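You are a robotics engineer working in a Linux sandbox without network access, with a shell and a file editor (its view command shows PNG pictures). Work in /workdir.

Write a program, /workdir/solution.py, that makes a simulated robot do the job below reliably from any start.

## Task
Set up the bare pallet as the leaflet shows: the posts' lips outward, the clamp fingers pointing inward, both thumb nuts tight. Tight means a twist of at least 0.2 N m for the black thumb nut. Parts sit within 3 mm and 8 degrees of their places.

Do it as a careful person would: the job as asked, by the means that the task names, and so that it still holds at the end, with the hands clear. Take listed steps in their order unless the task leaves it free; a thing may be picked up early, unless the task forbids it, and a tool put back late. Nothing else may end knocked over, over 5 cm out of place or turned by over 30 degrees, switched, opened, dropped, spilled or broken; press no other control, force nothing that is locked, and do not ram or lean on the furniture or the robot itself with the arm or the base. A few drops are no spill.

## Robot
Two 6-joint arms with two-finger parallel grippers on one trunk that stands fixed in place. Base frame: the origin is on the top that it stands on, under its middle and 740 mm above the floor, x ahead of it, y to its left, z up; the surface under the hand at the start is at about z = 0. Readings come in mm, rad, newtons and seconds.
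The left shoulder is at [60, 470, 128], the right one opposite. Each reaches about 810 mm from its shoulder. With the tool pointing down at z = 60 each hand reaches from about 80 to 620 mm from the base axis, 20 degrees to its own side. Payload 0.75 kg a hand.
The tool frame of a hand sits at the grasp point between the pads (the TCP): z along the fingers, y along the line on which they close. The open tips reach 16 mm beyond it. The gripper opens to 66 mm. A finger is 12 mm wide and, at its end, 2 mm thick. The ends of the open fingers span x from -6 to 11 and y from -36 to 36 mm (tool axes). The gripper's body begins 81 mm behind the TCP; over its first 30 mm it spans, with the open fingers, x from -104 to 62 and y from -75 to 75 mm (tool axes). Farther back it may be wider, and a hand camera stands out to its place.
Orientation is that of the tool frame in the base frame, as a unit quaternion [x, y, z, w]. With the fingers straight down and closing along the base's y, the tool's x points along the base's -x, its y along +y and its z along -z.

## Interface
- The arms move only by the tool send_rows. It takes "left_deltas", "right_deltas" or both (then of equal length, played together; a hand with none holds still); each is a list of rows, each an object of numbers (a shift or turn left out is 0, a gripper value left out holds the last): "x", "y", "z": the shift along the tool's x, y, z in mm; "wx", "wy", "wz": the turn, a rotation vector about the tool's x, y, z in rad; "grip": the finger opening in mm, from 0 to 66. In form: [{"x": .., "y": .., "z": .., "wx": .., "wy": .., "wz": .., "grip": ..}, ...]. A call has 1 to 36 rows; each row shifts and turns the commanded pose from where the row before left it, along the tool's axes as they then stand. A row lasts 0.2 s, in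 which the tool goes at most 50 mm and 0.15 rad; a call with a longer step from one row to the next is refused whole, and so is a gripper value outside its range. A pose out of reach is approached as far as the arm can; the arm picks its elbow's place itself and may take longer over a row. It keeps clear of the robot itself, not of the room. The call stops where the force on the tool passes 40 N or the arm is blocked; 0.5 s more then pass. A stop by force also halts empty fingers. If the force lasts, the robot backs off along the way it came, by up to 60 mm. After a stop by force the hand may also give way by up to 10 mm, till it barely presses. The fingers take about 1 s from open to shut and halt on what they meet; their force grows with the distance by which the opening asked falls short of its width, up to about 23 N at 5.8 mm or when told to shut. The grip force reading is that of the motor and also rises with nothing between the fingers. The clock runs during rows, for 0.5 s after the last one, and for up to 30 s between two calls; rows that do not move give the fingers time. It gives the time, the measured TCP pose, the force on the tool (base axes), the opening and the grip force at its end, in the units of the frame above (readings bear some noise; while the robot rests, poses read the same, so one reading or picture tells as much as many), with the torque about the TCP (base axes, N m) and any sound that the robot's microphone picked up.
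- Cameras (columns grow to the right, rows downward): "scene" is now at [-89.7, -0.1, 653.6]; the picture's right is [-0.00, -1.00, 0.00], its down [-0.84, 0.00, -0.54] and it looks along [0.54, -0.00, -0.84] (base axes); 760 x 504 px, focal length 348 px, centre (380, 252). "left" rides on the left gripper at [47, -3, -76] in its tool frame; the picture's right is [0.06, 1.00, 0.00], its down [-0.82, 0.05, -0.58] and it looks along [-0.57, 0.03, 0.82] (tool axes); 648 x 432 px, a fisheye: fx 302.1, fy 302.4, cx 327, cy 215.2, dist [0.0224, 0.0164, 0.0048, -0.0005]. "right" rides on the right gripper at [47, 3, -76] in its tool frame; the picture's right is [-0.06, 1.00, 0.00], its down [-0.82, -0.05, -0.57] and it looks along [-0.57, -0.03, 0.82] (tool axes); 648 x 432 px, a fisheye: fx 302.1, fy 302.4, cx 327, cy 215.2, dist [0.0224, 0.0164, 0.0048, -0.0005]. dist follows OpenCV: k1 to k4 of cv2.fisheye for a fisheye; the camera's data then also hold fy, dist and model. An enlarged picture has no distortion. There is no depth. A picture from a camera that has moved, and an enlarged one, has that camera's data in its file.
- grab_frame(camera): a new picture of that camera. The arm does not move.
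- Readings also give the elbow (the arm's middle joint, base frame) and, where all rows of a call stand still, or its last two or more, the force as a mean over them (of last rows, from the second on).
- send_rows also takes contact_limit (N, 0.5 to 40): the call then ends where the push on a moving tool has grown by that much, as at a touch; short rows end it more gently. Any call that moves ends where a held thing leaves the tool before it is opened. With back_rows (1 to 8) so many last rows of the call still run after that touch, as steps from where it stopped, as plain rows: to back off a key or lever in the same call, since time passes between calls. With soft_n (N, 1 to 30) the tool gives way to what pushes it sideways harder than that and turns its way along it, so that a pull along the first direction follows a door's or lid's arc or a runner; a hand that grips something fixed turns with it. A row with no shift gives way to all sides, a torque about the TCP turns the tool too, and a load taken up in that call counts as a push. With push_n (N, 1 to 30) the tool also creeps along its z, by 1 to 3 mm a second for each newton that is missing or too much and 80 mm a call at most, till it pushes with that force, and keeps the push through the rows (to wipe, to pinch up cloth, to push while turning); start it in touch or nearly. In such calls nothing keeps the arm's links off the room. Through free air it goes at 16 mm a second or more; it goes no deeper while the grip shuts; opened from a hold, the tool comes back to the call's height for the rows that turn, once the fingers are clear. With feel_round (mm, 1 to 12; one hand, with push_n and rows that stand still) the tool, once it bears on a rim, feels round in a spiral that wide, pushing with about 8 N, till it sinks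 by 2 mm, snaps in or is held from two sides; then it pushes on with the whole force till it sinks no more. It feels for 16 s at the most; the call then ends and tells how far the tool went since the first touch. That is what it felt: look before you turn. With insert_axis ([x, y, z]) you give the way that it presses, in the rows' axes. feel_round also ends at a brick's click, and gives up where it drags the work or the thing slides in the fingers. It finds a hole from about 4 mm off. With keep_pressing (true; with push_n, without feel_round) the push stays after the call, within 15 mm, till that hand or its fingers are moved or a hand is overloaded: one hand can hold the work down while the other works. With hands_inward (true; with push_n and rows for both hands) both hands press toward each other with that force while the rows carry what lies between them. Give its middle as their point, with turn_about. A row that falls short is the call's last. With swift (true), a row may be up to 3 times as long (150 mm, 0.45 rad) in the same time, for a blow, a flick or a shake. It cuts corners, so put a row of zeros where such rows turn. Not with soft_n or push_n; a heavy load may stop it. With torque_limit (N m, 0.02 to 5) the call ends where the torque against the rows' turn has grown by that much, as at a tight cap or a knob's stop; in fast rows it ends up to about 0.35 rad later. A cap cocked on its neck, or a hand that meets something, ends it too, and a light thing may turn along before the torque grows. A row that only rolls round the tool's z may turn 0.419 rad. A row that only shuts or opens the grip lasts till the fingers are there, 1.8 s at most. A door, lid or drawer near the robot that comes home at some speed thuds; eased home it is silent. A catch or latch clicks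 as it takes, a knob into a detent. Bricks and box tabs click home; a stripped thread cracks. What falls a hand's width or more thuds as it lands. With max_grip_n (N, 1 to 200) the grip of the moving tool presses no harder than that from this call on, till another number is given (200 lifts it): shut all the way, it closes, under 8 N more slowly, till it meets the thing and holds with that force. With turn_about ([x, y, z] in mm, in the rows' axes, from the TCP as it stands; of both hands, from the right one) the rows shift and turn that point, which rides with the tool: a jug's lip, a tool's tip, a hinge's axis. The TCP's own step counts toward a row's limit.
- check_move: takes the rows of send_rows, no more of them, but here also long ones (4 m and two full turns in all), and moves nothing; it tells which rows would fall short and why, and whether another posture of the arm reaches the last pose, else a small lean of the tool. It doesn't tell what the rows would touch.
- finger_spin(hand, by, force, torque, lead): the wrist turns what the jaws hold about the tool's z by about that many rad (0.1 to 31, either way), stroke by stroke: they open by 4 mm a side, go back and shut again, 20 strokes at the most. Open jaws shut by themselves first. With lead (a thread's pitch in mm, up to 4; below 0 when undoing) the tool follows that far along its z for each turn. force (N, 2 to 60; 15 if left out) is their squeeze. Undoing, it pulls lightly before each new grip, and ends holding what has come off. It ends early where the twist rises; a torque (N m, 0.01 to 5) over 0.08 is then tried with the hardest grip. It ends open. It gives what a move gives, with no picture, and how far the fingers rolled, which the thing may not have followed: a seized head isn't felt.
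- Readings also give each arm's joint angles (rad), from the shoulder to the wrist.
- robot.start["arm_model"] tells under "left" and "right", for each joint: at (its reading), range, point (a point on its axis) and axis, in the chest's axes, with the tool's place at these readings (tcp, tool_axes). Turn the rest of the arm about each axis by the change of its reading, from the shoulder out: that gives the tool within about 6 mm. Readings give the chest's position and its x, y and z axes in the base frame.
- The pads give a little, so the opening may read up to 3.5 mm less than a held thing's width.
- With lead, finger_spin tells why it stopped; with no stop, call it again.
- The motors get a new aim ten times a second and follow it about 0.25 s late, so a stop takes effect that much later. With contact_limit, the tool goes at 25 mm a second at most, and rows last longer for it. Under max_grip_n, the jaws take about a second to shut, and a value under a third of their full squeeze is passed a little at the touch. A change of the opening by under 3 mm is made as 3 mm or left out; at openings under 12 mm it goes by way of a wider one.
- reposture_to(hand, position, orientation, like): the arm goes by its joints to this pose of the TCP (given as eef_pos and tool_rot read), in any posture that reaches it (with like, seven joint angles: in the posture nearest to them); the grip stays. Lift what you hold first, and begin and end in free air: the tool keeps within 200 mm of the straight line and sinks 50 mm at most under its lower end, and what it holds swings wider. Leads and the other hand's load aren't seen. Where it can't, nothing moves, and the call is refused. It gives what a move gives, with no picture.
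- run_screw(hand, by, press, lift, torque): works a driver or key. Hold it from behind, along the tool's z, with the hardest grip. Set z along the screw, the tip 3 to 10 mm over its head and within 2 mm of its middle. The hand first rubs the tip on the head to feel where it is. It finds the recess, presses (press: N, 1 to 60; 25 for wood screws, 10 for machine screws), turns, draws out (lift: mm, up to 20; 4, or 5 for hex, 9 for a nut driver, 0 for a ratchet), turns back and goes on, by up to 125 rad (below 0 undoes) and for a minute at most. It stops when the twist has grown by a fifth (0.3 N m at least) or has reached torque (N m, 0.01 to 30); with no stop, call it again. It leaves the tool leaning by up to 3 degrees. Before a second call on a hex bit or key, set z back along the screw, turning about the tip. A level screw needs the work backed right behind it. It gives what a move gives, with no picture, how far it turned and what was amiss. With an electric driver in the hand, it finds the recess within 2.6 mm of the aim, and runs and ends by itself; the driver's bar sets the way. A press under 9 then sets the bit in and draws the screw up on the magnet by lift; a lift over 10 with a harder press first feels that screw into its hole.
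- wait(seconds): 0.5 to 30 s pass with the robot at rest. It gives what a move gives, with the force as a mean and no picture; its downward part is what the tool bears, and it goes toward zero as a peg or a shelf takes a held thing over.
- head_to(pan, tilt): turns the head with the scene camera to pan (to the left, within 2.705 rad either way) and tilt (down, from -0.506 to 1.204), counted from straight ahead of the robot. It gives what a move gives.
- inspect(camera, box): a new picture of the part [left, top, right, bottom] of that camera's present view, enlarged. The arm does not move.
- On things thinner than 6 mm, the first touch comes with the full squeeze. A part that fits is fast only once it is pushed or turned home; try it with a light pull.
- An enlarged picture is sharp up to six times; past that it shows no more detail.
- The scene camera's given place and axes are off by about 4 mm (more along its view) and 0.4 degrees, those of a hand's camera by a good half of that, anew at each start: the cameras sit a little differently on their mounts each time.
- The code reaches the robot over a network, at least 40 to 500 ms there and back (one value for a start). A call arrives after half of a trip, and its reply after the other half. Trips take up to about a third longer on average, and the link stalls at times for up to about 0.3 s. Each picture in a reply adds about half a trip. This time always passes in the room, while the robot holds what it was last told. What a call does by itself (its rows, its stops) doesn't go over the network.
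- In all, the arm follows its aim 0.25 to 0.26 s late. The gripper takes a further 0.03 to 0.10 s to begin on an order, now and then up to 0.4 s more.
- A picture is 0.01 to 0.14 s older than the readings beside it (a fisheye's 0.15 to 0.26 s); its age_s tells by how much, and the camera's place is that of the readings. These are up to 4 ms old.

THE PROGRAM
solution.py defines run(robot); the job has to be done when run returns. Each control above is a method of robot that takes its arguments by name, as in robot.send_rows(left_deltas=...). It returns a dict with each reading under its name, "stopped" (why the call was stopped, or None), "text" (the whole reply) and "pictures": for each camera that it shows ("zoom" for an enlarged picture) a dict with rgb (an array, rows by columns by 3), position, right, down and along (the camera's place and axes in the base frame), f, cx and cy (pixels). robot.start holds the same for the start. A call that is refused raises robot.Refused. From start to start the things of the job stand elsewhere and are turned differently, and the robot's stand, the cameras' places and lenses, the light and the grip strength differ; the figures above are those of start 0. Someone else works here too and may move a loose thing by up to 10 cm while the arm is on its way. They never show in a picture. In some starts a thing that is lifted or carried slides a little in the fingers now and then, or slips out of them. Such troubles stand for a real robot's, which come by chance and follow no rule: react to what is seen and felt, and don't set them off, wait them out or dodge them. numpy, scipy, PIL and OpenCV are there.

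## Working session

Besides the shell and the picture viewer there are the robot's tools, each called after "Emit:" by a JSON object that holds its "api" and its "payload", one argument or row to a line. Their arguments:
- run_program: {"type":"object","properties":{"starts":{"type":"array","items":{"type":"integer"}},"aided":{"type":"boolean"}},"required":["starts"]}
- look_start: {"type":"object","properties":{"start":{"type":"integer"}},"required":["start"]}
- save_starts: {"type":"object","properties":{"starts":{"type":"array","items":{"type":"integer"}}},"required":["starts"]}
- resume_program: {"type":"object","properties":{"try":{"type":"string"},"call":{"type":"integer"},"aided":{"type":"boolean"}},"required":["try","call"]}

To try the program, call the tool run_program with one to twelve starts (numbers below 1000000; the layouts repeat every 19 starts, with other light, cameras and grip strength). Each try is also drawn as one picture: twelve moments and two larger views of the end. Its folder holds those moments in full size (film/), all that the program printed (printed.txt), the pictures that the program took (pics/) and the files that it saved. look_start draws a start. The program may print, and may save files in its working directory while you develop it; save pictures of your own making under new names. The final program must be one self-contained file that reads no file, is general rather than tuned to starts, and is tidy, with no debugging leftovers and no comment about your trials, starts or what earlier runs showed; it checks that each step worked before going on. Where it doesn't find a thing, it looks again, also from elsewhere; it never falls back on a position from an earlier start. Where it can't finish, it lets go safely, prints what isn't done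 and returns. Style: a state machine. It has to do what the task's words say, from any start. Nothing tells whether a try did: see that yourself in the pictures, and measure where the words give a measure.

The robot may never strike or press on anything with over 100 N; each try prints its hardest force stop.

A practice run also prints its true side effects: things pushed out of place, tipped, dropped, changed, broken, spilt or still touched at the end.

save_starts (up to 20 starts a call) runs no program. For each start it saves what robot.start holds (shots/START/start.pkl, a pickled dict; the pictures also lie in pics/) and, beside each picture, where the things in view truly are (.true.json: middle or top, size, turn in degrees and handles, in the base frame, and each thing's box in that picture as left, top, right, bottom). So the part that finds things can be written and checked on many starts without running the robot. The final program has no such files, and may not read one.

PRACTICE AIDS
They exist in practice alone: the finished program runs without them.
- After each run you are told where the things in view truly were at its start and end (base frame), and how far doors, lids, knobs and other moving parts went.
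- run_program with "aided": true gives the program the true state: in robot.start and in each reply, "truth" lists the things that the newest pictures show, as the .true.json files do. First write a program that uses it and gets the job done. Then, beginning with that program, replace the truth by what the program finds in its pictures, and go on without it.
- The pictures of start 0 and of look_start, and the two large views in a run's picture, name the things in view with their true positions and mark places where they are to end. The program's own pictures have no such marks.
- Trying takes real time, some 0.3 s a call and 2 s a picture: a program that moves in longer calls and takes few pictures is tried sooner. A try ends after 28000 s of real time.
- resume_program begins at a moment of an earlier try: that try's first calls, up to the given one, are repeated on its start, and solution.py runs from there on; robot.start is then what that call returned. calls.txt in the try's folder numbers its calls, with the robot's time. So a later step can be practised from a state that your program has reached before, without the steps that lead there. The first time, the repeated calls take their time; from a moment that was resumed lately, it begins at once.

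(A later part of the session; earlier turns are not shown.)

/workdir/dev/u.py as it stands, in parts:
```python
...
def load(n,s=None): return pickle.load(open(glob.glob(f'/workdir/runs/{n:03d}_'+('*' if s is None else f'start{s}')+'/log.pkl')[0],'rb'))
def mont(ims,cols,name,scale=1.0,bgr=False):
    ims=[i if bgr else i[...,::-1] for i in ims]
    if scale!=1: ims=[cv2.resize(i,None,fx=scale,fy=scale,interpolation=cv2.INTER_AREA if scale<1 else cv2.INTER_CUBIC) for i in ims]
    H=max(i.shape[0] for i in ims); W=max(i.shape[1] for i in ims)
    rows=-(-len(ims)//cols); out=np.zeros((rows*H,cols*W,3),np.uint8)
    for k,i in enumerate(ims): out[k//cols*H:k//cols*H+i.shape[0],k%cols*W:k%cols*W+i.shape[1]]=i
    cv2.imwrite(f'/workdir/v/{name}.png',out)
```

```bash
cd /workdir; cat src/p2_vision.py; cat dev/x_base.py dev/u.py dev/lib.py
```

```text
# ------------------------------------------------------------------ fitting shapes to pictures

class View:
    """A picture with its lens; 'pose' is the best estimate of the camera's pose."""

    def __init__(self, picture):
        self.rgb = picture['rgb']
        u, _, vt = np.linalg.svd(np.array([picture['right'], picture['down'], picture['along']]).T)
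        self.read = pose(u @ vt, picture['position'])
        self.pose = self.read
        self.focal = np.array([picture['f'], picture.get('fy', picture['f'])])
        self.centre = np.array([picture['cx'], picture['cy']]) - 0.5
        self.bend = picture.get('dist')
        self.size = np.array(self.rgb.shape[1::-1])
        self.image = cv2.GaussianBlur(self.rgb.astype(np.float32), (0, 0), 0.8)
        self.blockers = []        # (shape, pose) of the robot's own parts in the picture
        self._slopes = None

    @property
    def eye(self):
        return self.pose[:3, 3]

    def _bent(self, angle):
        a2, k = angle * angle, self.bend
        return 1 + a2 * (k[0] + a2 * (k[1] + a2 * (k[2] + a2 * k[3])))

    def project(self, points):
        p = (np.atleast_2d(points) - self.eye) @ self.pose[:3, :3]
        if self.bend is None:
            return p[:, :2] / np.maximum(p[:, 2:], 1e-3) * self.focal + self.centre
        r = norm(p[:, :2], axis=1) + 1e-9
        angle = np.minimum(np.arctan2(r, p[:, 2]), 1.5)
        return p[:, :2] * (angle * self._bent(angle) / r)[:, None] * self.focal + self.centre

    def rays(self, pixels):
        m = (np.atleast_2d(pixels) - self.centre) / self.focal
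        if self.bend is None:
            return unit(np.c_[m, np.ones(len(m))]) @ self.pose[:3, :3].T
        r = norm(m, axis=1) + 1e-9
        angle = r
        for _ in range(10):
            angle = r / self._bent(angle)
        return np.c_[m * (np.sin(angle) / r)[:, None], np.cos(angle)] @ self.pose[:3, :3].T

    def at_height(self, pixels, z):
        rays = self.rays(pixels)
        return self.eye + rays * ((z - self.eye[2]) / np.minimum(rays[:, 2], -1e-3))[:, None]

    def shows(self, pixels, margin=3):
        inside = ((pixels >= margin) & (pixels < self.size - 1 - margin)).all(-1)
        return inside if self.bend is None else inside & (norm(pixels - self.centre, axis=-1) < 335)

    def scale(self, point):
        """Pixels to a mm at that point."""
        return self.focal[0] / norm(point - self.eye)

    def colours(self, pixels):
        pixels = pixels.astype(np.float32)
        return cv2.remap(self.image, pixels[..., 0], pixels[..., 1], cv2.INTER_CUBIC, borderMode=cv2.BORDER_REPLICATE)

    @property
    def slopes(self):
        if self._slopes is None:
            smooth = cv2.GaussianBlur(self.image, (0, 0), 1.3)
            self._slopes = np.concatenate([cv2.Sobel(smooth, cv2.CV_32F, *d) / 8 for d in ((1, 0), (0, 1))], 2)
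        return self._slopes


@dataclass
class Fit:
    pose: np.ndarray
    information: np.ndarray       # about the twist round the pivot, from the pictures alone
    share: float                  # of the clear edges that should show, the share that does
    faint_share: float            # the same for the faint edges
    count: int                    # samples that lie on an edge in the picture


def visible_edges(shape, T, view, others=()):
    """The shape's edges that the view should show past the other (shape, pose) pairs."""
    edges = shape.edges(apply(inv(T), view.eye))
    points = apply(T, edges.points)
    keep = view.shows(view.project(points))
    dark = edges.signed & (edges.weights.sum(1) < -0.5) | edges.faint
    for other, U in (*others, *view.blockers):
        back = inv(U)
        eye, local = apply(back, view.eye), apply(back, points)
        if not (norm(np.cross(unit(local - eye), other.middle - eye), axis=1) < other.radius + 2).any():
            continue
        for solid in other.solids:
            if solid.material == 'white':
                keep &= (solid.crossed(eye, local, -1.0) > 1)
                continue
            entry = solid.crossed(eye, local, 0.6)
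            keep &= (entry > 1) & ~(dark & np.isfinite(entry) & (solid.material == 'black'))
    return edges[keep]


def outline_in(view, T, edges):
    """Pixels of the edge samples, and the outward normals in the picture."""
    pixels = view.project(apply(T, edges.points))
    tangents = unit(view.project(apply(T, edges.points + 0.2 * edges.tangents)) - pixels)
    normals = np.c_[-tangents[:, 1], tangents[:, 0]]
    outward = view.project(apply(T, edges.points + 0.2 * edges.outward)) - pixels
    return pixels, normals * np.where((normals * outward).sum(1) < 0, -1, 1)[:, None]


def find_steps(view, pixels, normals, edges, reach):
    """How far along each normal the picture steps as that edge should, and whether it does."""
    way = np.arange(-reach - 1.0, reach + 1.01, 0.5)
    profile = (view.colours(pixels[:, None] + way[None, :, None] * normals[:, None]) * edges.weights[:, None]).sum(2)
    step = profile[:, :-2] - profile[:, 2:]
    step = np.where(edges.signed[:, None], step, abs(step))
    way = way[1:-1]
    peak = np.zeros(step.shape, bool)
    peak[:, 1:-1] = (step[:, 1:-1] >= step[:, :-2]) & (step[:, 1:-1] > step[:, 2:])
    rank = np.sqrt(np.maximum(step, 0)) * peak * np.exp(-0.5 * (way / reach) ** 2)
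    best, row = rank.argmax(1).clip(1, len(way) - 2), np.arange(len(pixels))
    before, at, after = (step[row, best + k] for k in (-1, 0, 1))
    offset = way[best] + 0.25 * (before - after) / np.minimum(before - 2 * at + after, -1e-6)
    return offset, np.where(peak[row, best], at, 0)


def pixel_motion(view, points, pivot):
    """How the points' pixels move with a twist about the pivot (n x 2 x 6)."""
    base = view.project(points)
    by_shift = np.stack([(view.project(points + 0.05 * e) - base) / 0.05 for e in np.eye(3)], 2)
    by_turn = np.cross((points - pivot)[:, None], by_shift)
    return np.concatenate([by_turn, by_shift], 2)


def best_shift(view, T, edges, reach, stride=1.5):
    """The shift in pixels at which the edges agree best with the picture, and how well (0 to 1)."""
    if len(edges) < 8:
        return np.zeros(2), 0.0
    edges = edges[::max(1, len(edges) // 110)]
    pixels, normals = outline_in(view, T, edges)
    way = np.arange(-math.ceil(reach / stride), math.ceil(reach / stride) + 1) * stride
    shifts = np.stack(np.meshgrid(way, way), -1).reshape(-1, 2)
    shifts = shifts[norm(shifts, axis=1) <= reach + stride / 2]
    at = np.rint(pixels[:, None] + shifts).astype(int).clip(0, view.size - 1)
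    weights = np.c_[edges.weights * normals[:, :1], edges.weights * normals[:, 1:]].astype(np.float32)
    step = -np.einsum('nsk,nk->ns', view.slopes[at[..., 1], at[..., 0]], weights)
    step = np.where(edges.signed[:, None], step, abs(step))
    worth = np.where(edges.faint, 0.5, 1.0)
    score = worth @ (np.maximum(step, 0) / (abs(step) + np.where(edges.faint, 2.0, 4.0)[:, None])) / worth.sum()
    return shifts[score.argmax()], float(score.max())


def slid(view, T, edges, shift, pivot, covariance):
    """The likeliest pose whose outline lies by that shift from the outline at T."""
    J = pixel_motion(view, apply(T, edges.points.mean(0, keepdims=True)), pivot)[0]
    return displaced(T, covariance @ J.T @ np.linalg.solve(J @ covariance @ J.T + 0.1 * np.eye(2), shift), pivot)


def fit_shape(shape, views, expected, covariance, start=None, others=(), pivot=None, reach=5.0):
    """Fits the shape's pose to the edges in the views, given an expected pose and its spread."""
    T = expected if start is None else start
    pivot = apply(expected, shape.middle) if pivot is None else pivot
    prior = inv(covariance)
    information, tally = np.zeros((6, 6)), np.zeros((2, 2))
    reaches = [r for r in (12.0, 8.0, 5.0, 3.5) if r <= reach] + [2.5, 2.0, 1.5]
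    for index, r in enumerate(reaches):
        if index % 2 == 0:
            visible = [visible_edges(shape, T, view, others) for view in views]
        rows, offsets, trust, tally = [], [], [], np.zeros((2, 2))
        for view, edges in zip(views, visible):
            if not len(edges):
                continue
            pixels, normals = outline_in(view, T, edges)
            offset, step = find_steps(view, pixels, normals, edges, r)
            found = step > np.where(edges.faint, 2.5, 3.5)
            for faint in (0, 1):
                kind = edges.faint == faint
                tally[faint] += (found & kind & (abs(offset) < 1.2)).sum(), kind.sum()
            J = np.einsum('ni,nij->nj', normals, pixel_motion(view, apply(T, edges.points), pivot))
            rows.append(J[found])
            offsets.append(offset[found])
            trust.append((np.minimum(step / 10, 1) * np.where(edges.faint, 0.5, 1.0))[found])
        if not rows:
            break
        J, offset, trust = np.vstack(rows), np.concatenate(offsets), np.concatenate(trust)
        away, change = twist_between(expected, T, pivot), np.zeros(6)
        for _ in range(4):
            weight = trust / (1 + ((offset - J @ change) / (0.3 * r)) ** 2)
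            information = J.T @ (J * weight[:, None])
            change = np.linalg.solve(information + prior, J.T @ (weight * offset) - prior @ away)
        T = displaced(T, change, pivot)
    shares = tally[:, 0] / np.maximum(tally[:, 1], 1)
    return Fit(T, information, shares[0], shares[1], int(tally[:, 0].sum()))


def search_shape(shape, view, expected, covariance, reach, turns=(0.0,), others=(), pivot=None):
    """Like fit_shape, but first tries shifts of up to 'reach' pixels and turns about the vertical."""
    pivot = apply(expected, shape.middle) if pivot is None else pivot
    best, start = -1.0, expected
    for turn in turns:
        T = displaced(expected, np.r_[0, 0, turn, 0, 0, 0], pivot)
        edges = visible_edges(shape, T, view, others)
        shift, score = best_shift(view, T, edges, reach)
        if score > max(best, 0):
            best, start = score, slid(view, T, edges, shift, pivot, covariance)
    return fit_shape(shape, [view], expected, covariance, start, others, pivot)


import math, os, glob, json, pickle, time
import numpy as np, cv2
from scipy.spatial.transform import Rotation
np.set_printoptions(precision=2, suppress=True, linewidth=160)
def rv(v): return Rotation.from_rotvec(np.asarray(v,float)).as_matrix()
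def vr(R): return Rotation.from_matrix(R).as_rotvec()
def Rz(a): c,s=math.cos(a),math.sin(a); return np.array([[c,-s,0],[s,c,0],[0,0,1.]])
def Ry(a): c,s=math.cos(a),math.sin(a); return np.array([[c,0,s],[0,1.,0],[-s,0,c]])
def Rx(a): c,s=math.cos(a),math.sin(a); return np.array([[1.,0,0],[0,c,-s],[0,s,c]])
def pose(R=None,p=(0,0,0)):
    T=np.eye(4); T[:3,3]=p
    if R is not None: T[:3,:3]=R
    return T
inv=np.linalg.inv
def down(p,yaw=0,tilt=0): return pose(Rz(math.radians(yaw))@Ry(math.pi+math.radians(tilt)),p)
L1,A1,L2,L3=305.94,math.atan2(60,300),300.,199.7
SH={'left':np.array([60,470,128.]),'right':np.array([60,-470,128.])}; SG={'left':-1,'right':1}
def fk(h,q):
    s=SG[h]; R=Rz(s*q[0]); p=SH[h]+R@Ry(q[1]+A1)[:,2]*L1; R=R@Ry(q[1]+q[2]); p=p+R[:,2]*L2
    R=R@Rz(s*q[3])@Ry(q[4])@Rz(s*q[5]); return pose(R,p+R[:,2]*L3)
def ik(h,T):
    s=SG[h]; w=T[:3,3]-L3*T[:3,2]-SH[h]; d=np.linalg.norm(w)
    if d>L1+L2-0.5: return None
    hd=math.atan2(w[1],w[0]); b=math.acos((d*d-L1*L1-L2*L2)/(2*L1*L2))
    a=math.atan2(math.hypot(w[0],w[1]),w[2])-math.atan2(L2*math.sin(b),L1+L2*math.cos(b))
    q1,q2=a-A1,b+A1; M=(Rz(hd)@Ry(q1+q2)).T@T[:3,:3]
    return np.array([s*hd,q1,q2,s*math.atan2(M[1,2],M[0,2]),math.acos(M[2,2]),s*math.atan2(M[2,1],-M[2,0])])
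class X:
    def __init__(s,robot):
        s.r=robot; s.last=dict(robot.start); s.cmd={h:s.meas(h) for h in SH}; s.log=[]; s.t0=time.time()
    def meas(s,h): return pose(Rotation.from_quat(s.last[h+'_tool_rot']).as_matrix(),s.last[h+'_eef_pos'])
    def q(s,h): return np.delete(s.last[h+'_joint angles'],2)
    def call(s,name,**k):
        r=getattr(s.r,name)(**k); s.last.update(r)
        if r['stopped']: print('STOPPED',r['stopped'])
        return r
    def rows(s,h,Ts):
        out=[]; c=s.cmd[h]
        for T in Ts:
            D=inv(c)@T; w=vr(D[:3,:3]); out.append(dict(zip(('x','y','z','wx','wy','wz'),map(float,[*D[:3,3],*w])))); c=T
        s.cmd[h]=c
        return out
    def play(s,h,Ts,grip=None,**k):
        rows=s.rows(h,Ts)
        if grip is not None: rows[0]['grip']=grip
        for i in range(0,len(rows),36): r=s.call('send_rows',**{h+'_deltas':rows[i:i+36]},**k)
        return r
    def line(s,A,B,step=40,ang=0.13):
        w=vr(A[:3,:3].T@B[:3,:3]); n=max(1,int(max(np.linalg.norm(B[:3,3]-A[:3,3])/step,np.linalg.norm(w)/ang))+1)
        return [pose(A[:3,:3]@rv(w*k/n),A[:3,3]+(B[:3,3]-A[:3,3])*k/n) for k in range(1,n+1)]
    def jline(s,h,A,B):
        a,b=ik(h,A),ik(h,B); n=1
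        while True:
            Ts=[fk(h,a+(b-a)*k/n) for k in range(n+1)]
            if all(np.linalg.norm(U[:3,3]-V[:3,3])<45 and np.linalg.norm(vr(U[:3,:3].T@V[:3,:3]))<0.14 for U,V in zip(Ts,Ts[1:])): return Ts[1:]
            n+=1
    def go(s,h,T,step=40,**k): return s.play(h,s.line(s.cmd[h],T,step)+[T],**k)
    def goj(s,h,T,**k): return s.play(h,s.jline(h,s.cmd[h],T)+[T],**k)
    def shot(s,cam,tag,box=None):
        r=s.r.grab_frame(camera=cam) if box is None else s.r.inspect(camera=cam,box=[int(b) for b in box])
        p=list(r['pictures'].values())[0]
        s.note(tag,cam=cam,pic=p,box=box,truth=r.get('truth')); return p
    def note(s,tag,**k):
        s.log.append(dict(tag=tag,cmd={h:s.cmd[h].copy() for h in SH},last={a:b for a,b in s.last.items() if a not in('pictures','arm_model','truth')},**k))
    def save(s): pickle.dump(s.log,open('log.pkl','wb')); print('real',time.time()-s.t0,'sim',s.last['time_s'])
import pickle,glob,cv2,numpy as np
def load(n,s=None): return pickle.load(open(glob.glob(f'/workdir/runs/{n:03d}_'+('*' if s is None else f'start{s}')+'/log.pkl')[0],'rb'))
def mont(ims,cols,name,scale=1.0,bgr=False):
    ims=[i if bgr else i[...,::-1] for i in ims]
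    if scale!=1: ims=[cv2.resize(i,None,fx=scale,fy=scale,interpolation=cv2.INTER_AREA if scale<1 else cv2.INTER_CUBIC) for i in ims]
    H=max(i.shape[0] for i in ims); W=max(i.shape[1] for i in ims)
    rows=-(-len(ims)//cols); out=np.zeros((rows*H,cols*W,3),np.uint8)
    for k,i in enumerate(ims): out[k//cols*H:k//cols*H+i.shape[0],k%cols*W:k%cols*W+i.shape[1]]=i
    cv2.imwrite(f'/workdir/v/{name}.png',out)
import glob as _g
for _f in sorted(_g.glob('/workdir/src/p[0-9]*.py')): exec(compile(open(_f).read(),_f,'exec'),globals())
from u import *
np.set_printoptions(precision=2, suppress=True, linewidth=170)
def overlay(view,items,scale=3,pad=12,crop=True,others=(),gain=1.0,size=None):
    E=[(visible_edges(s,T,view,others),T) for s,T in items]; P=[view.project(apply(T,e.points)) if len(e) else np.zeros((0,2)) for e,T in E]
    A=np.vstack(P)
    lo,hi=np.zeros(2,int),view.size
    if crop and len(A): lo=np.maximum(A.min(0)-pad,0).astype(int); hi=np.minimum(A.max(0)+pad,view.size).astype(int)
    if size: scale=size/max(hi-lo)
    im=cv2.resize(np.clip(view.rgb[lo[1]:hi[1],lo[0]:hi[0]]*gain,0,255).astype('u1'),None,fx=scale,fy=scale,interpolation=cv2.INTER_CUBIC)
    for (e,T),p in zip(E,P):
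        for q,f in zip((p-lo+.5)*scale-.5,e.faint): cv2.circle(im,(int(q[0]*16),int(q[1]*16)),14,(0,255,255) if f else (255,0,255),-1,cv2.LINE_AA,4)
    return im
```

View /workdir/start0/pics/000_scene.png

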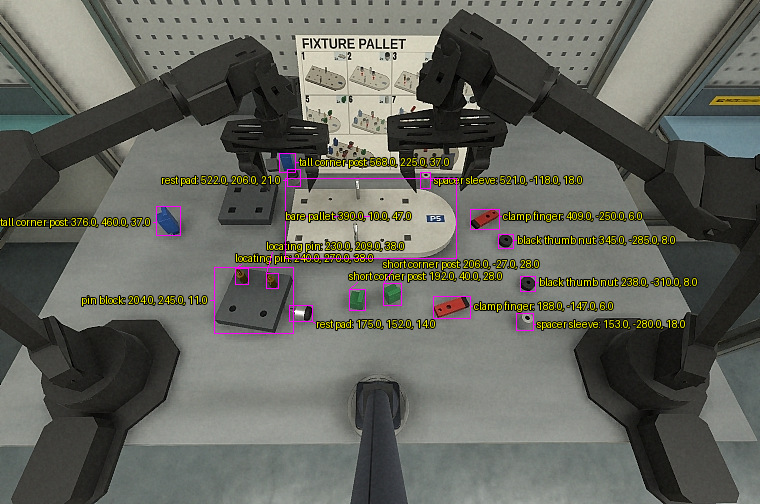

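```bash
cd /workdir/dev; cat e2.py; cat a7.py a8.py a9.py; ls ../v; python3 -c "
from u import *
for s in (0,6,10,13):
    L=load(6,s); print(s,[(e['tag']) for e in L])
print(L[0]['truth'][:20])
"
```

```text
def run(robot):
    x=X(robot)
    truth=robot.start['truth']
    for h,sy in(('left',1),('right',-1)):
        T=x.cmd[h].copy(); T[2,3]=max(T[2,3],220); x.go(h,T); x.goj(h,down((330,470*sy,220),0))
    x.call('head_to',pan=0,tilt=1.0)
    p=x.shot('scene','scene'); f=p['f']
    w,hh=0.68*f,0.68*f*504/760
    for cy in(252-0.17*f,252+0.22*f):
        for cx in(380-0.62*f,380,380+0.62*f):
            x.shot('scene','tile',(max(0,cx-w/2),cy-hh/2,min(760,cx+w/2),cy+hh/2))
    x.shot('scene','leaflet',(380-.4*f,max(0,252-.75*f),380+.5*f,252-.15*f))
    for h,sy in(('left',1),('right',-1)):
        for p,yaw,tilt in [((350,380*sy,200),-90*sy,0),((300,100*sy,170),0,0),((360,40*sy,170),-90*sy,0),((380,100*sy,170),-175*sy,0),((340,-60*sy,170),-90*sy,-35),((340,40*sy,170),70*sy,0),((200,120*sy,150),0,0),((200,300*sy,150),-50*sy,0),((450,300*sy,170),-110*sy,25)]:
            T=down(p,yaw,tilt)
            if ik(h,T) is None: continue
            x.goj(h,T); x.shot(h,'cal')
        x.goj(h,down((330,380*sy,200),0)); T=x.cmd[h]
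        x.shot(h,'tip66'); x.shot(h,'tip66z',(205,100,445,260))
        x.play(h,[T]*4,grip=20); x.shot(h,'tip20'); x.shot(h,'tip20z',(265,120,385,220))
        x.play(h,[T]*4,grip=66)
        done=set()
        for t in truth:
            c=np.array(t['centre']); key=(t['name'],t['tilt'])
            if key in done or not(140<c[0]<510) or c[1]*sy<0 or 'block' in t['name'] or 'pallet' in t['name']: continue
            d=c[:2]-SH[h][:2]; yaw=math.degrees(math.atan2(d[1],d[0]))
            T=down((c[0]-40*math.cos(math.radians(yaw)),c[1]-40*math.sin(math.radians(yaw)),125),yaw)
            if ik(h,T) is None or np.linalg.norm(d)<280: continue
            done.add(key); U=T.copy(); U[2,3]=170
            if ik(h,U) is None: continue
            x.goj(h,U); x.go(h,T); x.shot(h,'part'); x.log[-1]['thing']=t; x.go(h,U)
        x.goj(h,down((330,470*sy,220),0))
    x.save()
from lib import *
import time
PAL={0:(390,10),6:(340,-40),10:(390,10),13:(390,10)}
out={}
for s,(px,py) in PAL.items():
    W=pose(rot_z(-np.pi/2),(px,py+40,PALLET_TOP))
    for l in load(6,s):
        if l['tag'] not in('cal','part','tip66'): continue
        h=l['cam']; v=View(l['pic']); M=pose(Rotation.from_quat(l['last'][h+'_tool_rot']).as_matrix(),l['last'][h+'_eef_pos'])
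        v.blockers=[(Shape(finger_shape(1,72)+finger_shape(-1,72)),M)]
        t0=time.time(); piv=M[:3,3]
        f=search_shape(PALLET,v,W,spread(3*DEG,5),30,np.arange(-6,6.1,2)*DEG,pivot=piv)
        f=fit_shape(PALLET,[v],W,spread(3*DEG,5),f.pose,pivot=piv,reach=8)
        tw=twist_between(f.pose,W,piv); sd=np.sqrt(np.diag(inv(f.information+inv(spread(3*DEG,5)))))
        if s==6: print(h,l['tag'],M[:3,3].round(),'%.2f %d'%(f.share,f.count),tw[:3]/DEG,tw[3:],'sd',(sd[:3]/DEG).max().round(2),sd[3:].max().round(2),'%.2fs'%(time.time()-t0))
        out.setdefault((s,h),[]).append((v.read,M,tw,f.information,f.share,f.count))
pickle.dump(out,open('a7.pkl','wb'))
from lib import *
import x_base as xb
D=pickle.load(open('a7.pkl','rb'))
def jac(h,q):
    T=xb.fk(h,q); return np.stack([twist_between(T,xb.fk(h,q+1e-5*e),T[:3,3])/1e-5 for e in np.eye(6)],1)
def feats(h,M,cfg):
    q=xb.ik(h,M); J=jac(h,q); R=M[:3,:3]; p=M[:3,3]; F=[];S=[]
    def add(cols,sd):
        cols=np.array(cols).reshape(6,-1); F.append(cols); S.extend(np.broadcast_to(sd,cols.shape[1]))
    add(J,cfg['joint']*DEG)
    add(np.vstack([R,0*R]),cfg['mr']*DEG); add(np.vstack([0*R,R]),3.)
    add(np.vstack([0*R,np.eye(3)]),cfg['bt']); add(np.vstack([np.eye(3),np.cross(np.eye(3),p-[350,0,30]).T]),cfg['br']*DEG)
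    if cfg['sag']:
        w=p-199.7*R[:,2]
        for j in(1,2,3,4):
            tau=-(J[5,j]-(100 if j>2 else 130)*np.cross(J[:3,j],R[:,2])[2])/(400 if j<3 else 100)
            add(J[:,j]*tau,cfg['sag']*DEG)
    if cfg['gain']: add(J*(q-[.8,.4,1.1,0,1.5,0])*[1,1,1,1,1,.3],cfg['gain']*DEG)
    if cfg['turn']: add(np.vstack([np.eye(3),0*R]),cfg['turn']*DEG)
    return np.hstack(F),np.array(S),J
def evalu(cfg,show=False):
    ll=0; E=[]; pars=[]
    for (s,h),S in D.items():
        H=[];y=[];N=[]
        for read,M,tw,I,sh,c in S:
            F,sd,J=feats(h,M,cfg); H.append(F); y.append(tw); N.append(inv(I*4+inv(spread(5*DEG,20)))+J@J.T*cfg['qn']**2+spread(cfg['nr']*DEG,cfg['nt']))
        n=len(H); Hh=np.vstack(H); K=Hh@np.diag(sd**2)@Hh.T
        for i in range(n): K[6*i:6*i+6,6*i:6*i+6]+=N[i]
        Y=np.concatenate(y); ll+=-.5*Y@np.linalg.solve(K,Y)-.5*np.linalg.slogdet(K)[1]
        pars.append(sd**2*(Hh.T@np.linalg.solve(K,Y)))
        Ki=inv(K); a=Ki@Y
        for i in range(n):
            if S[i][5]>200: e=np.linalg.solve(Ki[6*i:6*i+6,6*i:6*i+6],a[6*i:6*i+6]); E.append(np.r_[e[:3]/DEG,e[3:]])
    if show:
        for k,p in zip(D,pars): print(k,p[:6]/DEG,p[6:9]/DEG,p[9:15],p[15:]/DEG)
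    return ll,np.sqrt((np.array(E)**2).mean(0))
base=dict(joint=1.5,mr=.3,bt=3,br=.3,sag=1,gain=.5,turn=0,qn=.0003,nr=.03,nt=.15)
print(evalu(base,True))
for k,vs in dict(joint=(.7,3),mr=(1,2),bt=(1.5,),br=(.05,1),sag=(0,.3,2),gain=(0,.2,1),turn=(.5,2),qn=(.0001,.0006),nr=(.06,),nt=(.3,)).items():
    for v in vs: print(k,v,evalu({**base,k:v}))
from lib import *
from scipy.optimize import least_squares
def tips(g,p):
    S=[]
    for side in(-1,1):
        def pt(x,y,z): return [x,side*(g/2+y),z]
        lo=np.array([pt(p[0],p[1],-10),pt(p[2],p[1],-10),pt(p[2],p[3],-10),pt(p[0],p[3],-10)]); hi=np.array([pt(p[4],p[7],16),pt(p[5],p[7],16),pt(p[5],p[6],16),pt(p[4],p[6],16)])
        if side<0: lo,hi=lo[::-1],hi[::-1]
        S.append(Solid(lo,hi,'black',1.5))
    return Shape(S)
def prep(pic,last,h):
    v=View(pic); M=pose(Rotation.from_quat(last[h+'_tool_rot']).as_matrix(),last[h+'_eef_pos']); v.pose=inv(M)@v.read; return v
p0=[-6.3,1.8,14.8,11.7,-1.1,9.2,2,0]
def edges(sh,T,v):
    e=visible_edges(sh,T,v); return e[e.signed&(e.points[:,2]>-9)]
ims=[]
for s in(0,6,10,13):
  for h in('left','right'):
    L=[l for l in load(6,s) if l['cam']==h and l['tag'][:3]=='tip' and l['tag'][-1]=='z']
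    V=[(prep(l['pic'],l['last'],h),l['last'][h+'_opening']) for l in L]
    T=np.eye(4); v,g=V[0]; sh=tips(g,p0); cov=spread(.01*DEG,3)
    e=edges(sh,T,v); sft,sc=best_shift(v,T,e,50,2); T=slid(v,T,e,sft,np.zeros(3),cov)
    p=np.array(p0,float)
    for r in(16,10,6,3,2):
        obs=[]
        for v,g in V:
            sh=tips(g,p); e=edges(sh,T,v); px,n=outline_in(v,T,e); o,st=find_steps(v,px,n,e,r*(2 if g<30 else 1)); ok=st>3
            e=e[ok]; z=e.points[:,2]; side=np.sign(e.points[:,1]); w=(16-z)/26
            xa=p[4]+(p[0]-p[4])*w; xb=p[5]+(p[2]-p[5])*w; ya=p[7]+(p[1]-p[7])*w; yb=p[6]+(p[3]-p[6])*w
            obs.append((v,g,(e.points[:,0]-xa)/(xb-xa),(abs(e.points[:,1])-g/2-ya)/(yb-ya),z,side,(px+o[:,None]*n)[ok],n[ok]))
        def f(x):
            q=p0+x[3:]; R=[]
            for v,g,a,b,z,side,m,n in obs:
                w=(16-z)/26; xa=q[4]+(q[0]-q[4])*w; xb=q[5]+(q[2]-q[5])*w; ya=q[7]+(q[1]-q[7])*w; yb=q[6]+(q[3]-q[6])*w
                R.append(((v.project(np.c_[xa+a*(xb-xa),side*(g/2+ya+b*(yb-ya)),z]+x[:3])-m)*n).sum(1))
            return np.concatenate(R+[x[3:]*[.2,.2,.2,.2,.2,50,.2,.2]])
        res=least_squares(f,np.r_[T[:3,3],p-p0],loss='cauchy',f_scale=r/4); T=pose(None,res.x[:3]); p=p0+res.x[3:]
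    print(s,h,res.x[:3],p,np.median(abs(res.fun)).round(2))
a.png
b.png
c.png
m0.png
m12.png
m18.png
m6.png
0 ['scene', 'tile', 'tile', 'tile', 'tile', 'tile', 'tile', 'leaflet', 'cal', 'cal', 'cal', 'cal', 'cal', 'cal', 'cal', 'cal', 'cal', 'tip66', 'tip66z', 'tip20', 'tip20z', 'part', 'part', 'part', 'part', 'cal', 'cal', 'cal', 'cal', 'cal', 'cal', 'cal', 'cal', 'cal', 'tip66', 'tip66z', 'tip20', 'tip20z', 'part', 'part', 'part']
6 ['scene', 'tile', 'tile', 'tile', 'tile', 'tile', 'tile', 'leaflet', 'cal', 'cal', 'cal', 'cal', 'cal', 'cal', 'cal', 'cal', 'cal', 'tip66', 'tip66z', 'tip20', 'tip20z', 'part', 'part', 'part', 'part', 'cal', 'cal', 'cal', 'cal', 'cal', 'cal', 'cal', 'cal', 'cal', 'tip66', 'tip66z', 'tip20', 'tip20z', 'part']
10 ['scene', 'tile', 'tile', 'tile', 'tile', 'tile', 'tile', 'leaflet', 'cal', 'cal', 'cal', 'cal', 'cal', 'cal', 'cal', 'cal', 'cal', 'tip66', 'tip66z', 'tip20', 'tip20z', 'part', 'part', 'part', 'cal', 'cal', 'cal', 'cal', 'cal', 'cal', 'cal', 'cal', 'cal', 'tip66', 'tip66z', 'tip20', 'tip20z', 'part', 'part', 'part']
13 ['scene', 'tile', 'tile', 'tile', 'tile', 'tile', 'tile', 'leaflet', 'cal', 'cal', 'cal', 'cal', 'cal', 'cal', 'cal', 'cal', 'cal', 'tip66', 'tip66z', 'tip20', 'tip20z', 'part', 'part', 'part', 'part', 'cal', 'cal', 'cal', 'cal', 'cal', 'cal', 'cal', 'cal', 'cal', 'tip66', 'tip66z', 'tip20', 'tip20z', 'part', 'part']
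[{'name': 'tall corner post', 'centre': [477.0, 405.0, 37.0], 'size': [26.0, 26.0, 74.0], 'yaw': 39.0, 'tilt': 0, 'foot_top_z': [0.0, 74.0]}, {'name': 'tall corner post', 'centre': [561.0, 357.0, 37.0], 'size': [26.0, 26.0, 74.0], 'yaw': 163.0, 'tilt': 0, 'foot_top_z': [0.0, 74.0]}, {'name': 'short corner post', 'centre': [52.0, 177.0, 28.0], 'size': [26.0, 26.0, 56.0], 'yaw': -1.0, 'tilt': 0, 'foot_top_z': [0.0, 56.0]}, {'name': 'short corner post', 'centre': [608.0, 256.0, 28.0], 'size': [26.0, 26.0, 56.0], 'yaw': 40.0, 'tilt': 0, 'foot_top_z': [0.0, 56.0]}, {'name': 'rest pad', 'centre': [264.0, 136.0, 21.0], 'size': [28.0, 28.0, 42.0], 'yaw': 178.0, 'tilt': 0, 'foot_top_z': [0.0, 42.0]}, {'name': 'locating pin', 'centre': [331.0, 336.0, 38.0], 'size': [15.0, 15.0, 64.0], 'yaw': -90.0, 'tilt': 0, 'foot_top_z': [6.0, 70.0]}, {'name': 'rest pad', 'centre': [204.0, 368.0, 21.0], 'size': [28.0, 28.0, 42.0], 'yaw': -133.0, 'tilt': 0, 'foot_top_z': [0.0, 42.0]}, {'name': 'locating pin', 'centre': [331.0, 274.0, 38.0], 'size': [15.0, 15.0, 64.0], 'yaw': -90.0, 'tilt': 0, 'foot_top_z': [6.0, 70.0]}, {'name': 'spacer sleeve', 'centre': [163.0, 141.0, 18.0], 'size': [20.0, 20.0, 36.0], 'yaw': -18.0, 'tilt': 0, 'foot_top_z': [0.0, 36.0]}, {'name': 'clamp finger', 'centre': [419.0, -432.0, 6.0], 'size': [22.0, 69.0, 12.0], 'yaw': 80.0, 'tilt': 0, 'foot_top_z': [0.0, 12.0]}, {'name': 'spacer sleeve', 'centre': [231.0, -198.0, 18.0], 'size': [20.0, 20.0, 36.0], 'yaw': 82.0, 'tilt': 0, 'foot_top_z': [0.0, 36.0]}, {'name': 'clamp finger', 'centre': [423.0, -264.0, 6.0], 'size': [22.0, 69.0, 12.0], 'yaw': -34.0, 'tilt': 0, 'foot_top_z': [0.0, 12.0]}, {'name': 'black thumb nut', 'centre': [522.0, -152.0, 8.0], 'size': [28.0, 28.0, 15.0], 'yaw': -172.0, 'tilt': 0, 'foot_top_z': [0.0, 15.0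]}, {'name': 'black thumb nut', 'centre': [154.0, -332.0, 8.0], 'size': [28.0, 28.0, 15.0], 'yaw': -153.0, 'tilt': 0, 'foot_top_z': [0.0, 15.0]}, {'name': 'pin block', 'centre': [300.0, 305.0, 11.0], 'size': [116.0, 116.0, 22.0], 'yaw': -90.0, 'tilt': 0, 'foot_top_z': [0.0, 22.0]}, {'name': 'post block', 'centre': [455.0, 305.0, 11.0], 'size': [116.0, 116.0, 22.0], 'yaw': -90.0, 'tilt': 0, 'foot_top_z': [0.0, 22.0]}]
```

```bash
cd /workdir/dev; python3 -c "
from u import *
ims=[];lf=[]
for s in (0,6,10,13):
    for l in load(6,s):
        if l['tag']=='part': ims.append(l['pic']['rgb']); print(s,l['cam'],l['thing'])
        if l['tag']=='leaflet': lf.append(l['pic']['rgb'])
mont(ims[:12],3,'a',0.85); mont(lf,2,'b')
"
```

```text
0 left {'name': 'tall corner post', 'centre': [376.0, 460.0, 37.0], 'size': [26.0, 26.0, 74.0], 'yaw': 118.0, 'tilt': 0, 'foot_top_z': [0.0, 74.0]}
0 left {'name': 'short corner post', 'centre': [192.0, 40.0, 28.0], 'size': [26.0, 26.0, 56.0], 'yaw': 78.0, 'tilt': 0, 'foot_top_z': [0.0, 56.0]}
0 left {'name': 'rest pad', 'centre': [175.0, 152.0, 14.0], 'size': [28.0, 28.0, 42.0], 'yaw': -9.0, 'tilt': 90, 'foot_top_z': [-6.0, 33.0]}
0 left {'name': 'locating pin', 'centre': [230.0, 209.0, 38.0], 'size': [15.0, 15.0, 64.0], 'yaw': -100.0, 'tilt': 0, 'foot_top_z': [6.0, 70.0]}
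0 right {'name': 'short corner post', 'centre': [206.0, -27.0, 28.0], 'size': [26.0, 26.0, 56.0], 'yaw': 26.0, 'tilt': 0, 'foot_top_z': [0.0, 56.0]}
0 right {'name': 'clamp finger', 'centre': [188.0, -147.0, 6.0], 'size': [22.0, 69.0, 12.0], 'yaw': 19.0, 'tilt': 0, 'foot_top_z': [0.0, 12.0]}
0 right {'name': 'black thumb nut', 'centre': [345.0, -285.0, 8.0], 'size': [28.0, 28.0, 15.0], 'yaw': 21.0, 'tilt': 0, 'foot_top_z': [0.0, 15.0]}
6 left {'name': 'tall corner post', 'centre': [495.0, 121.0, 37.0], 'size': [26.0, 26.0, 74.0], 'yaw': -61.0, 'tilt': 0, 'foot_top_z': [0.0, 74.0]}
6 left {'name': 'short corner post', 'centre': [508.0, 342.0, 13.0], 'size': [26.0, 26.0, 56.0], 'yaw': 115.0, 'tilt': 90, 'foot_top_z': [0.0, 26.0]}
6 left {'name': 'short corner post', 'centre': [194.0, 32.0, 28.0], 'size': [26.0, 26.0, 56.0], 'yaw': 62.0, 'tilt': 0, 'foot_top_z': [0.0, 56.0]}
6 left {'name': 'locating pin', 'centre': [289.0, 302.0, 38.0], 'size': [15.0, 15.0, 64.0], 'yaw': -90.0, 'tilt': 0, 'foot_top_z': [6.0, 70.0]}
6 right {'name': 'clamp finger', 'centre': [439.0, -271.0, 6.0], 'size': [22.0, 69.0, 12.0], 'yaw': 78.0, 'tilt': 0, 'foot_top_z': [0.0, 12.0]}
10 left {'name': 'tall corner post', 'centre': [426.0, 443.0, 37.0], 'size': [26.0, 26.0, 74.0], 'yaw': 65.0, 'tilt': 0, 'foot_top_z': [0.0, 74.0]}
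10 left {'name': 'locating pin', 'centre': [332.0, 328.0, 38.0], 'size': [15.0, 15.0, 64.0], 'yaw': -79.0, 'tilt': 0, 'foot_top_z': [6.0, 70.0]}
10 left {'name': 'rest pad', 'centre': [250.0, 112.0, 21.0], 'size': [28.0, 28.0, 42.0], 'yaw': 45.0, 'tilt': 0, 'foot_top_z': [0.0, 42.0]}
10 right {'name': 'rest pad', 'centre': [212.0, -25.0, 21.0], 'size': [28.0, 28.0, 42.0], 'yaw': -77.0, 'tilt': 0, 'foot_top_z': [0.0, 42.0]}
10 right {'name': 'spacer sleeve', 'centre': [407.0, -217.0, 18.0], 'size': [20.0, 20.0, 36.0], 'yaw': 157.0, 'tilt': 0, 'foot_top_z': [0.0, 36.0]}
10 right {'name': 'black thumb nut', 'centre': [206.0, -81.0, 8.0], 'size': [28.0, 28.0, 15.0], 'yaw': 138.0, 'tilt': 0, 'foot_top_z': [0.0, 15.0]}
13 left {'name': 'tall corner post', 'centre': [477.0, 405.0, 37.0], 'size': [26.0, 26.0, 74.0], 'yaw': 39.0, 'tilt': 0, 'foot_top_z': [0.0, 74.0]}
13 left {'name': 'rest pad', 'centre': [264.0, 136.0, 21.0], 'size': [28.0, 28.0, 42.0], 'yaw': 178.0, 'tilt': 0, 'foot_top_z': [0.0, 42.0]}
13 left {'name': 'locating pin', 'centre': [331.0, 336.0, 38.0], 'size': [15.0, 15.0, 64.0], 'yaw': -90.0, 'tilt': 0, 'foot_top_z': [6.0, 70.0]}
13 left {'name': 'spacer sleeve', 'centre': [163.0, 141.0, 18.0], 'size': [20.0, 20.0, 36.0], 'yaw': -18.0, 'tilt': 0, 'foot_top_z': [0.0, 36.0]}
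13 right {'name': 'clamp finger', 'centre': [419.0, -432.0, 6.0], 'size': [22.0, 69.0, 12.0], 'yaw': 80.0, 'tilt': 0, 'foot_top_z': [0.0, 12.0]}
13 right {'name': 'spacer sleeve', 'centre': [231.0, -198.0, 18.0], 'size': [20.0, 20.0, 36.0], 'yaw': 82.0, 'tilt': 0, 'foot_top_z': [0.0, 36.0]}
```

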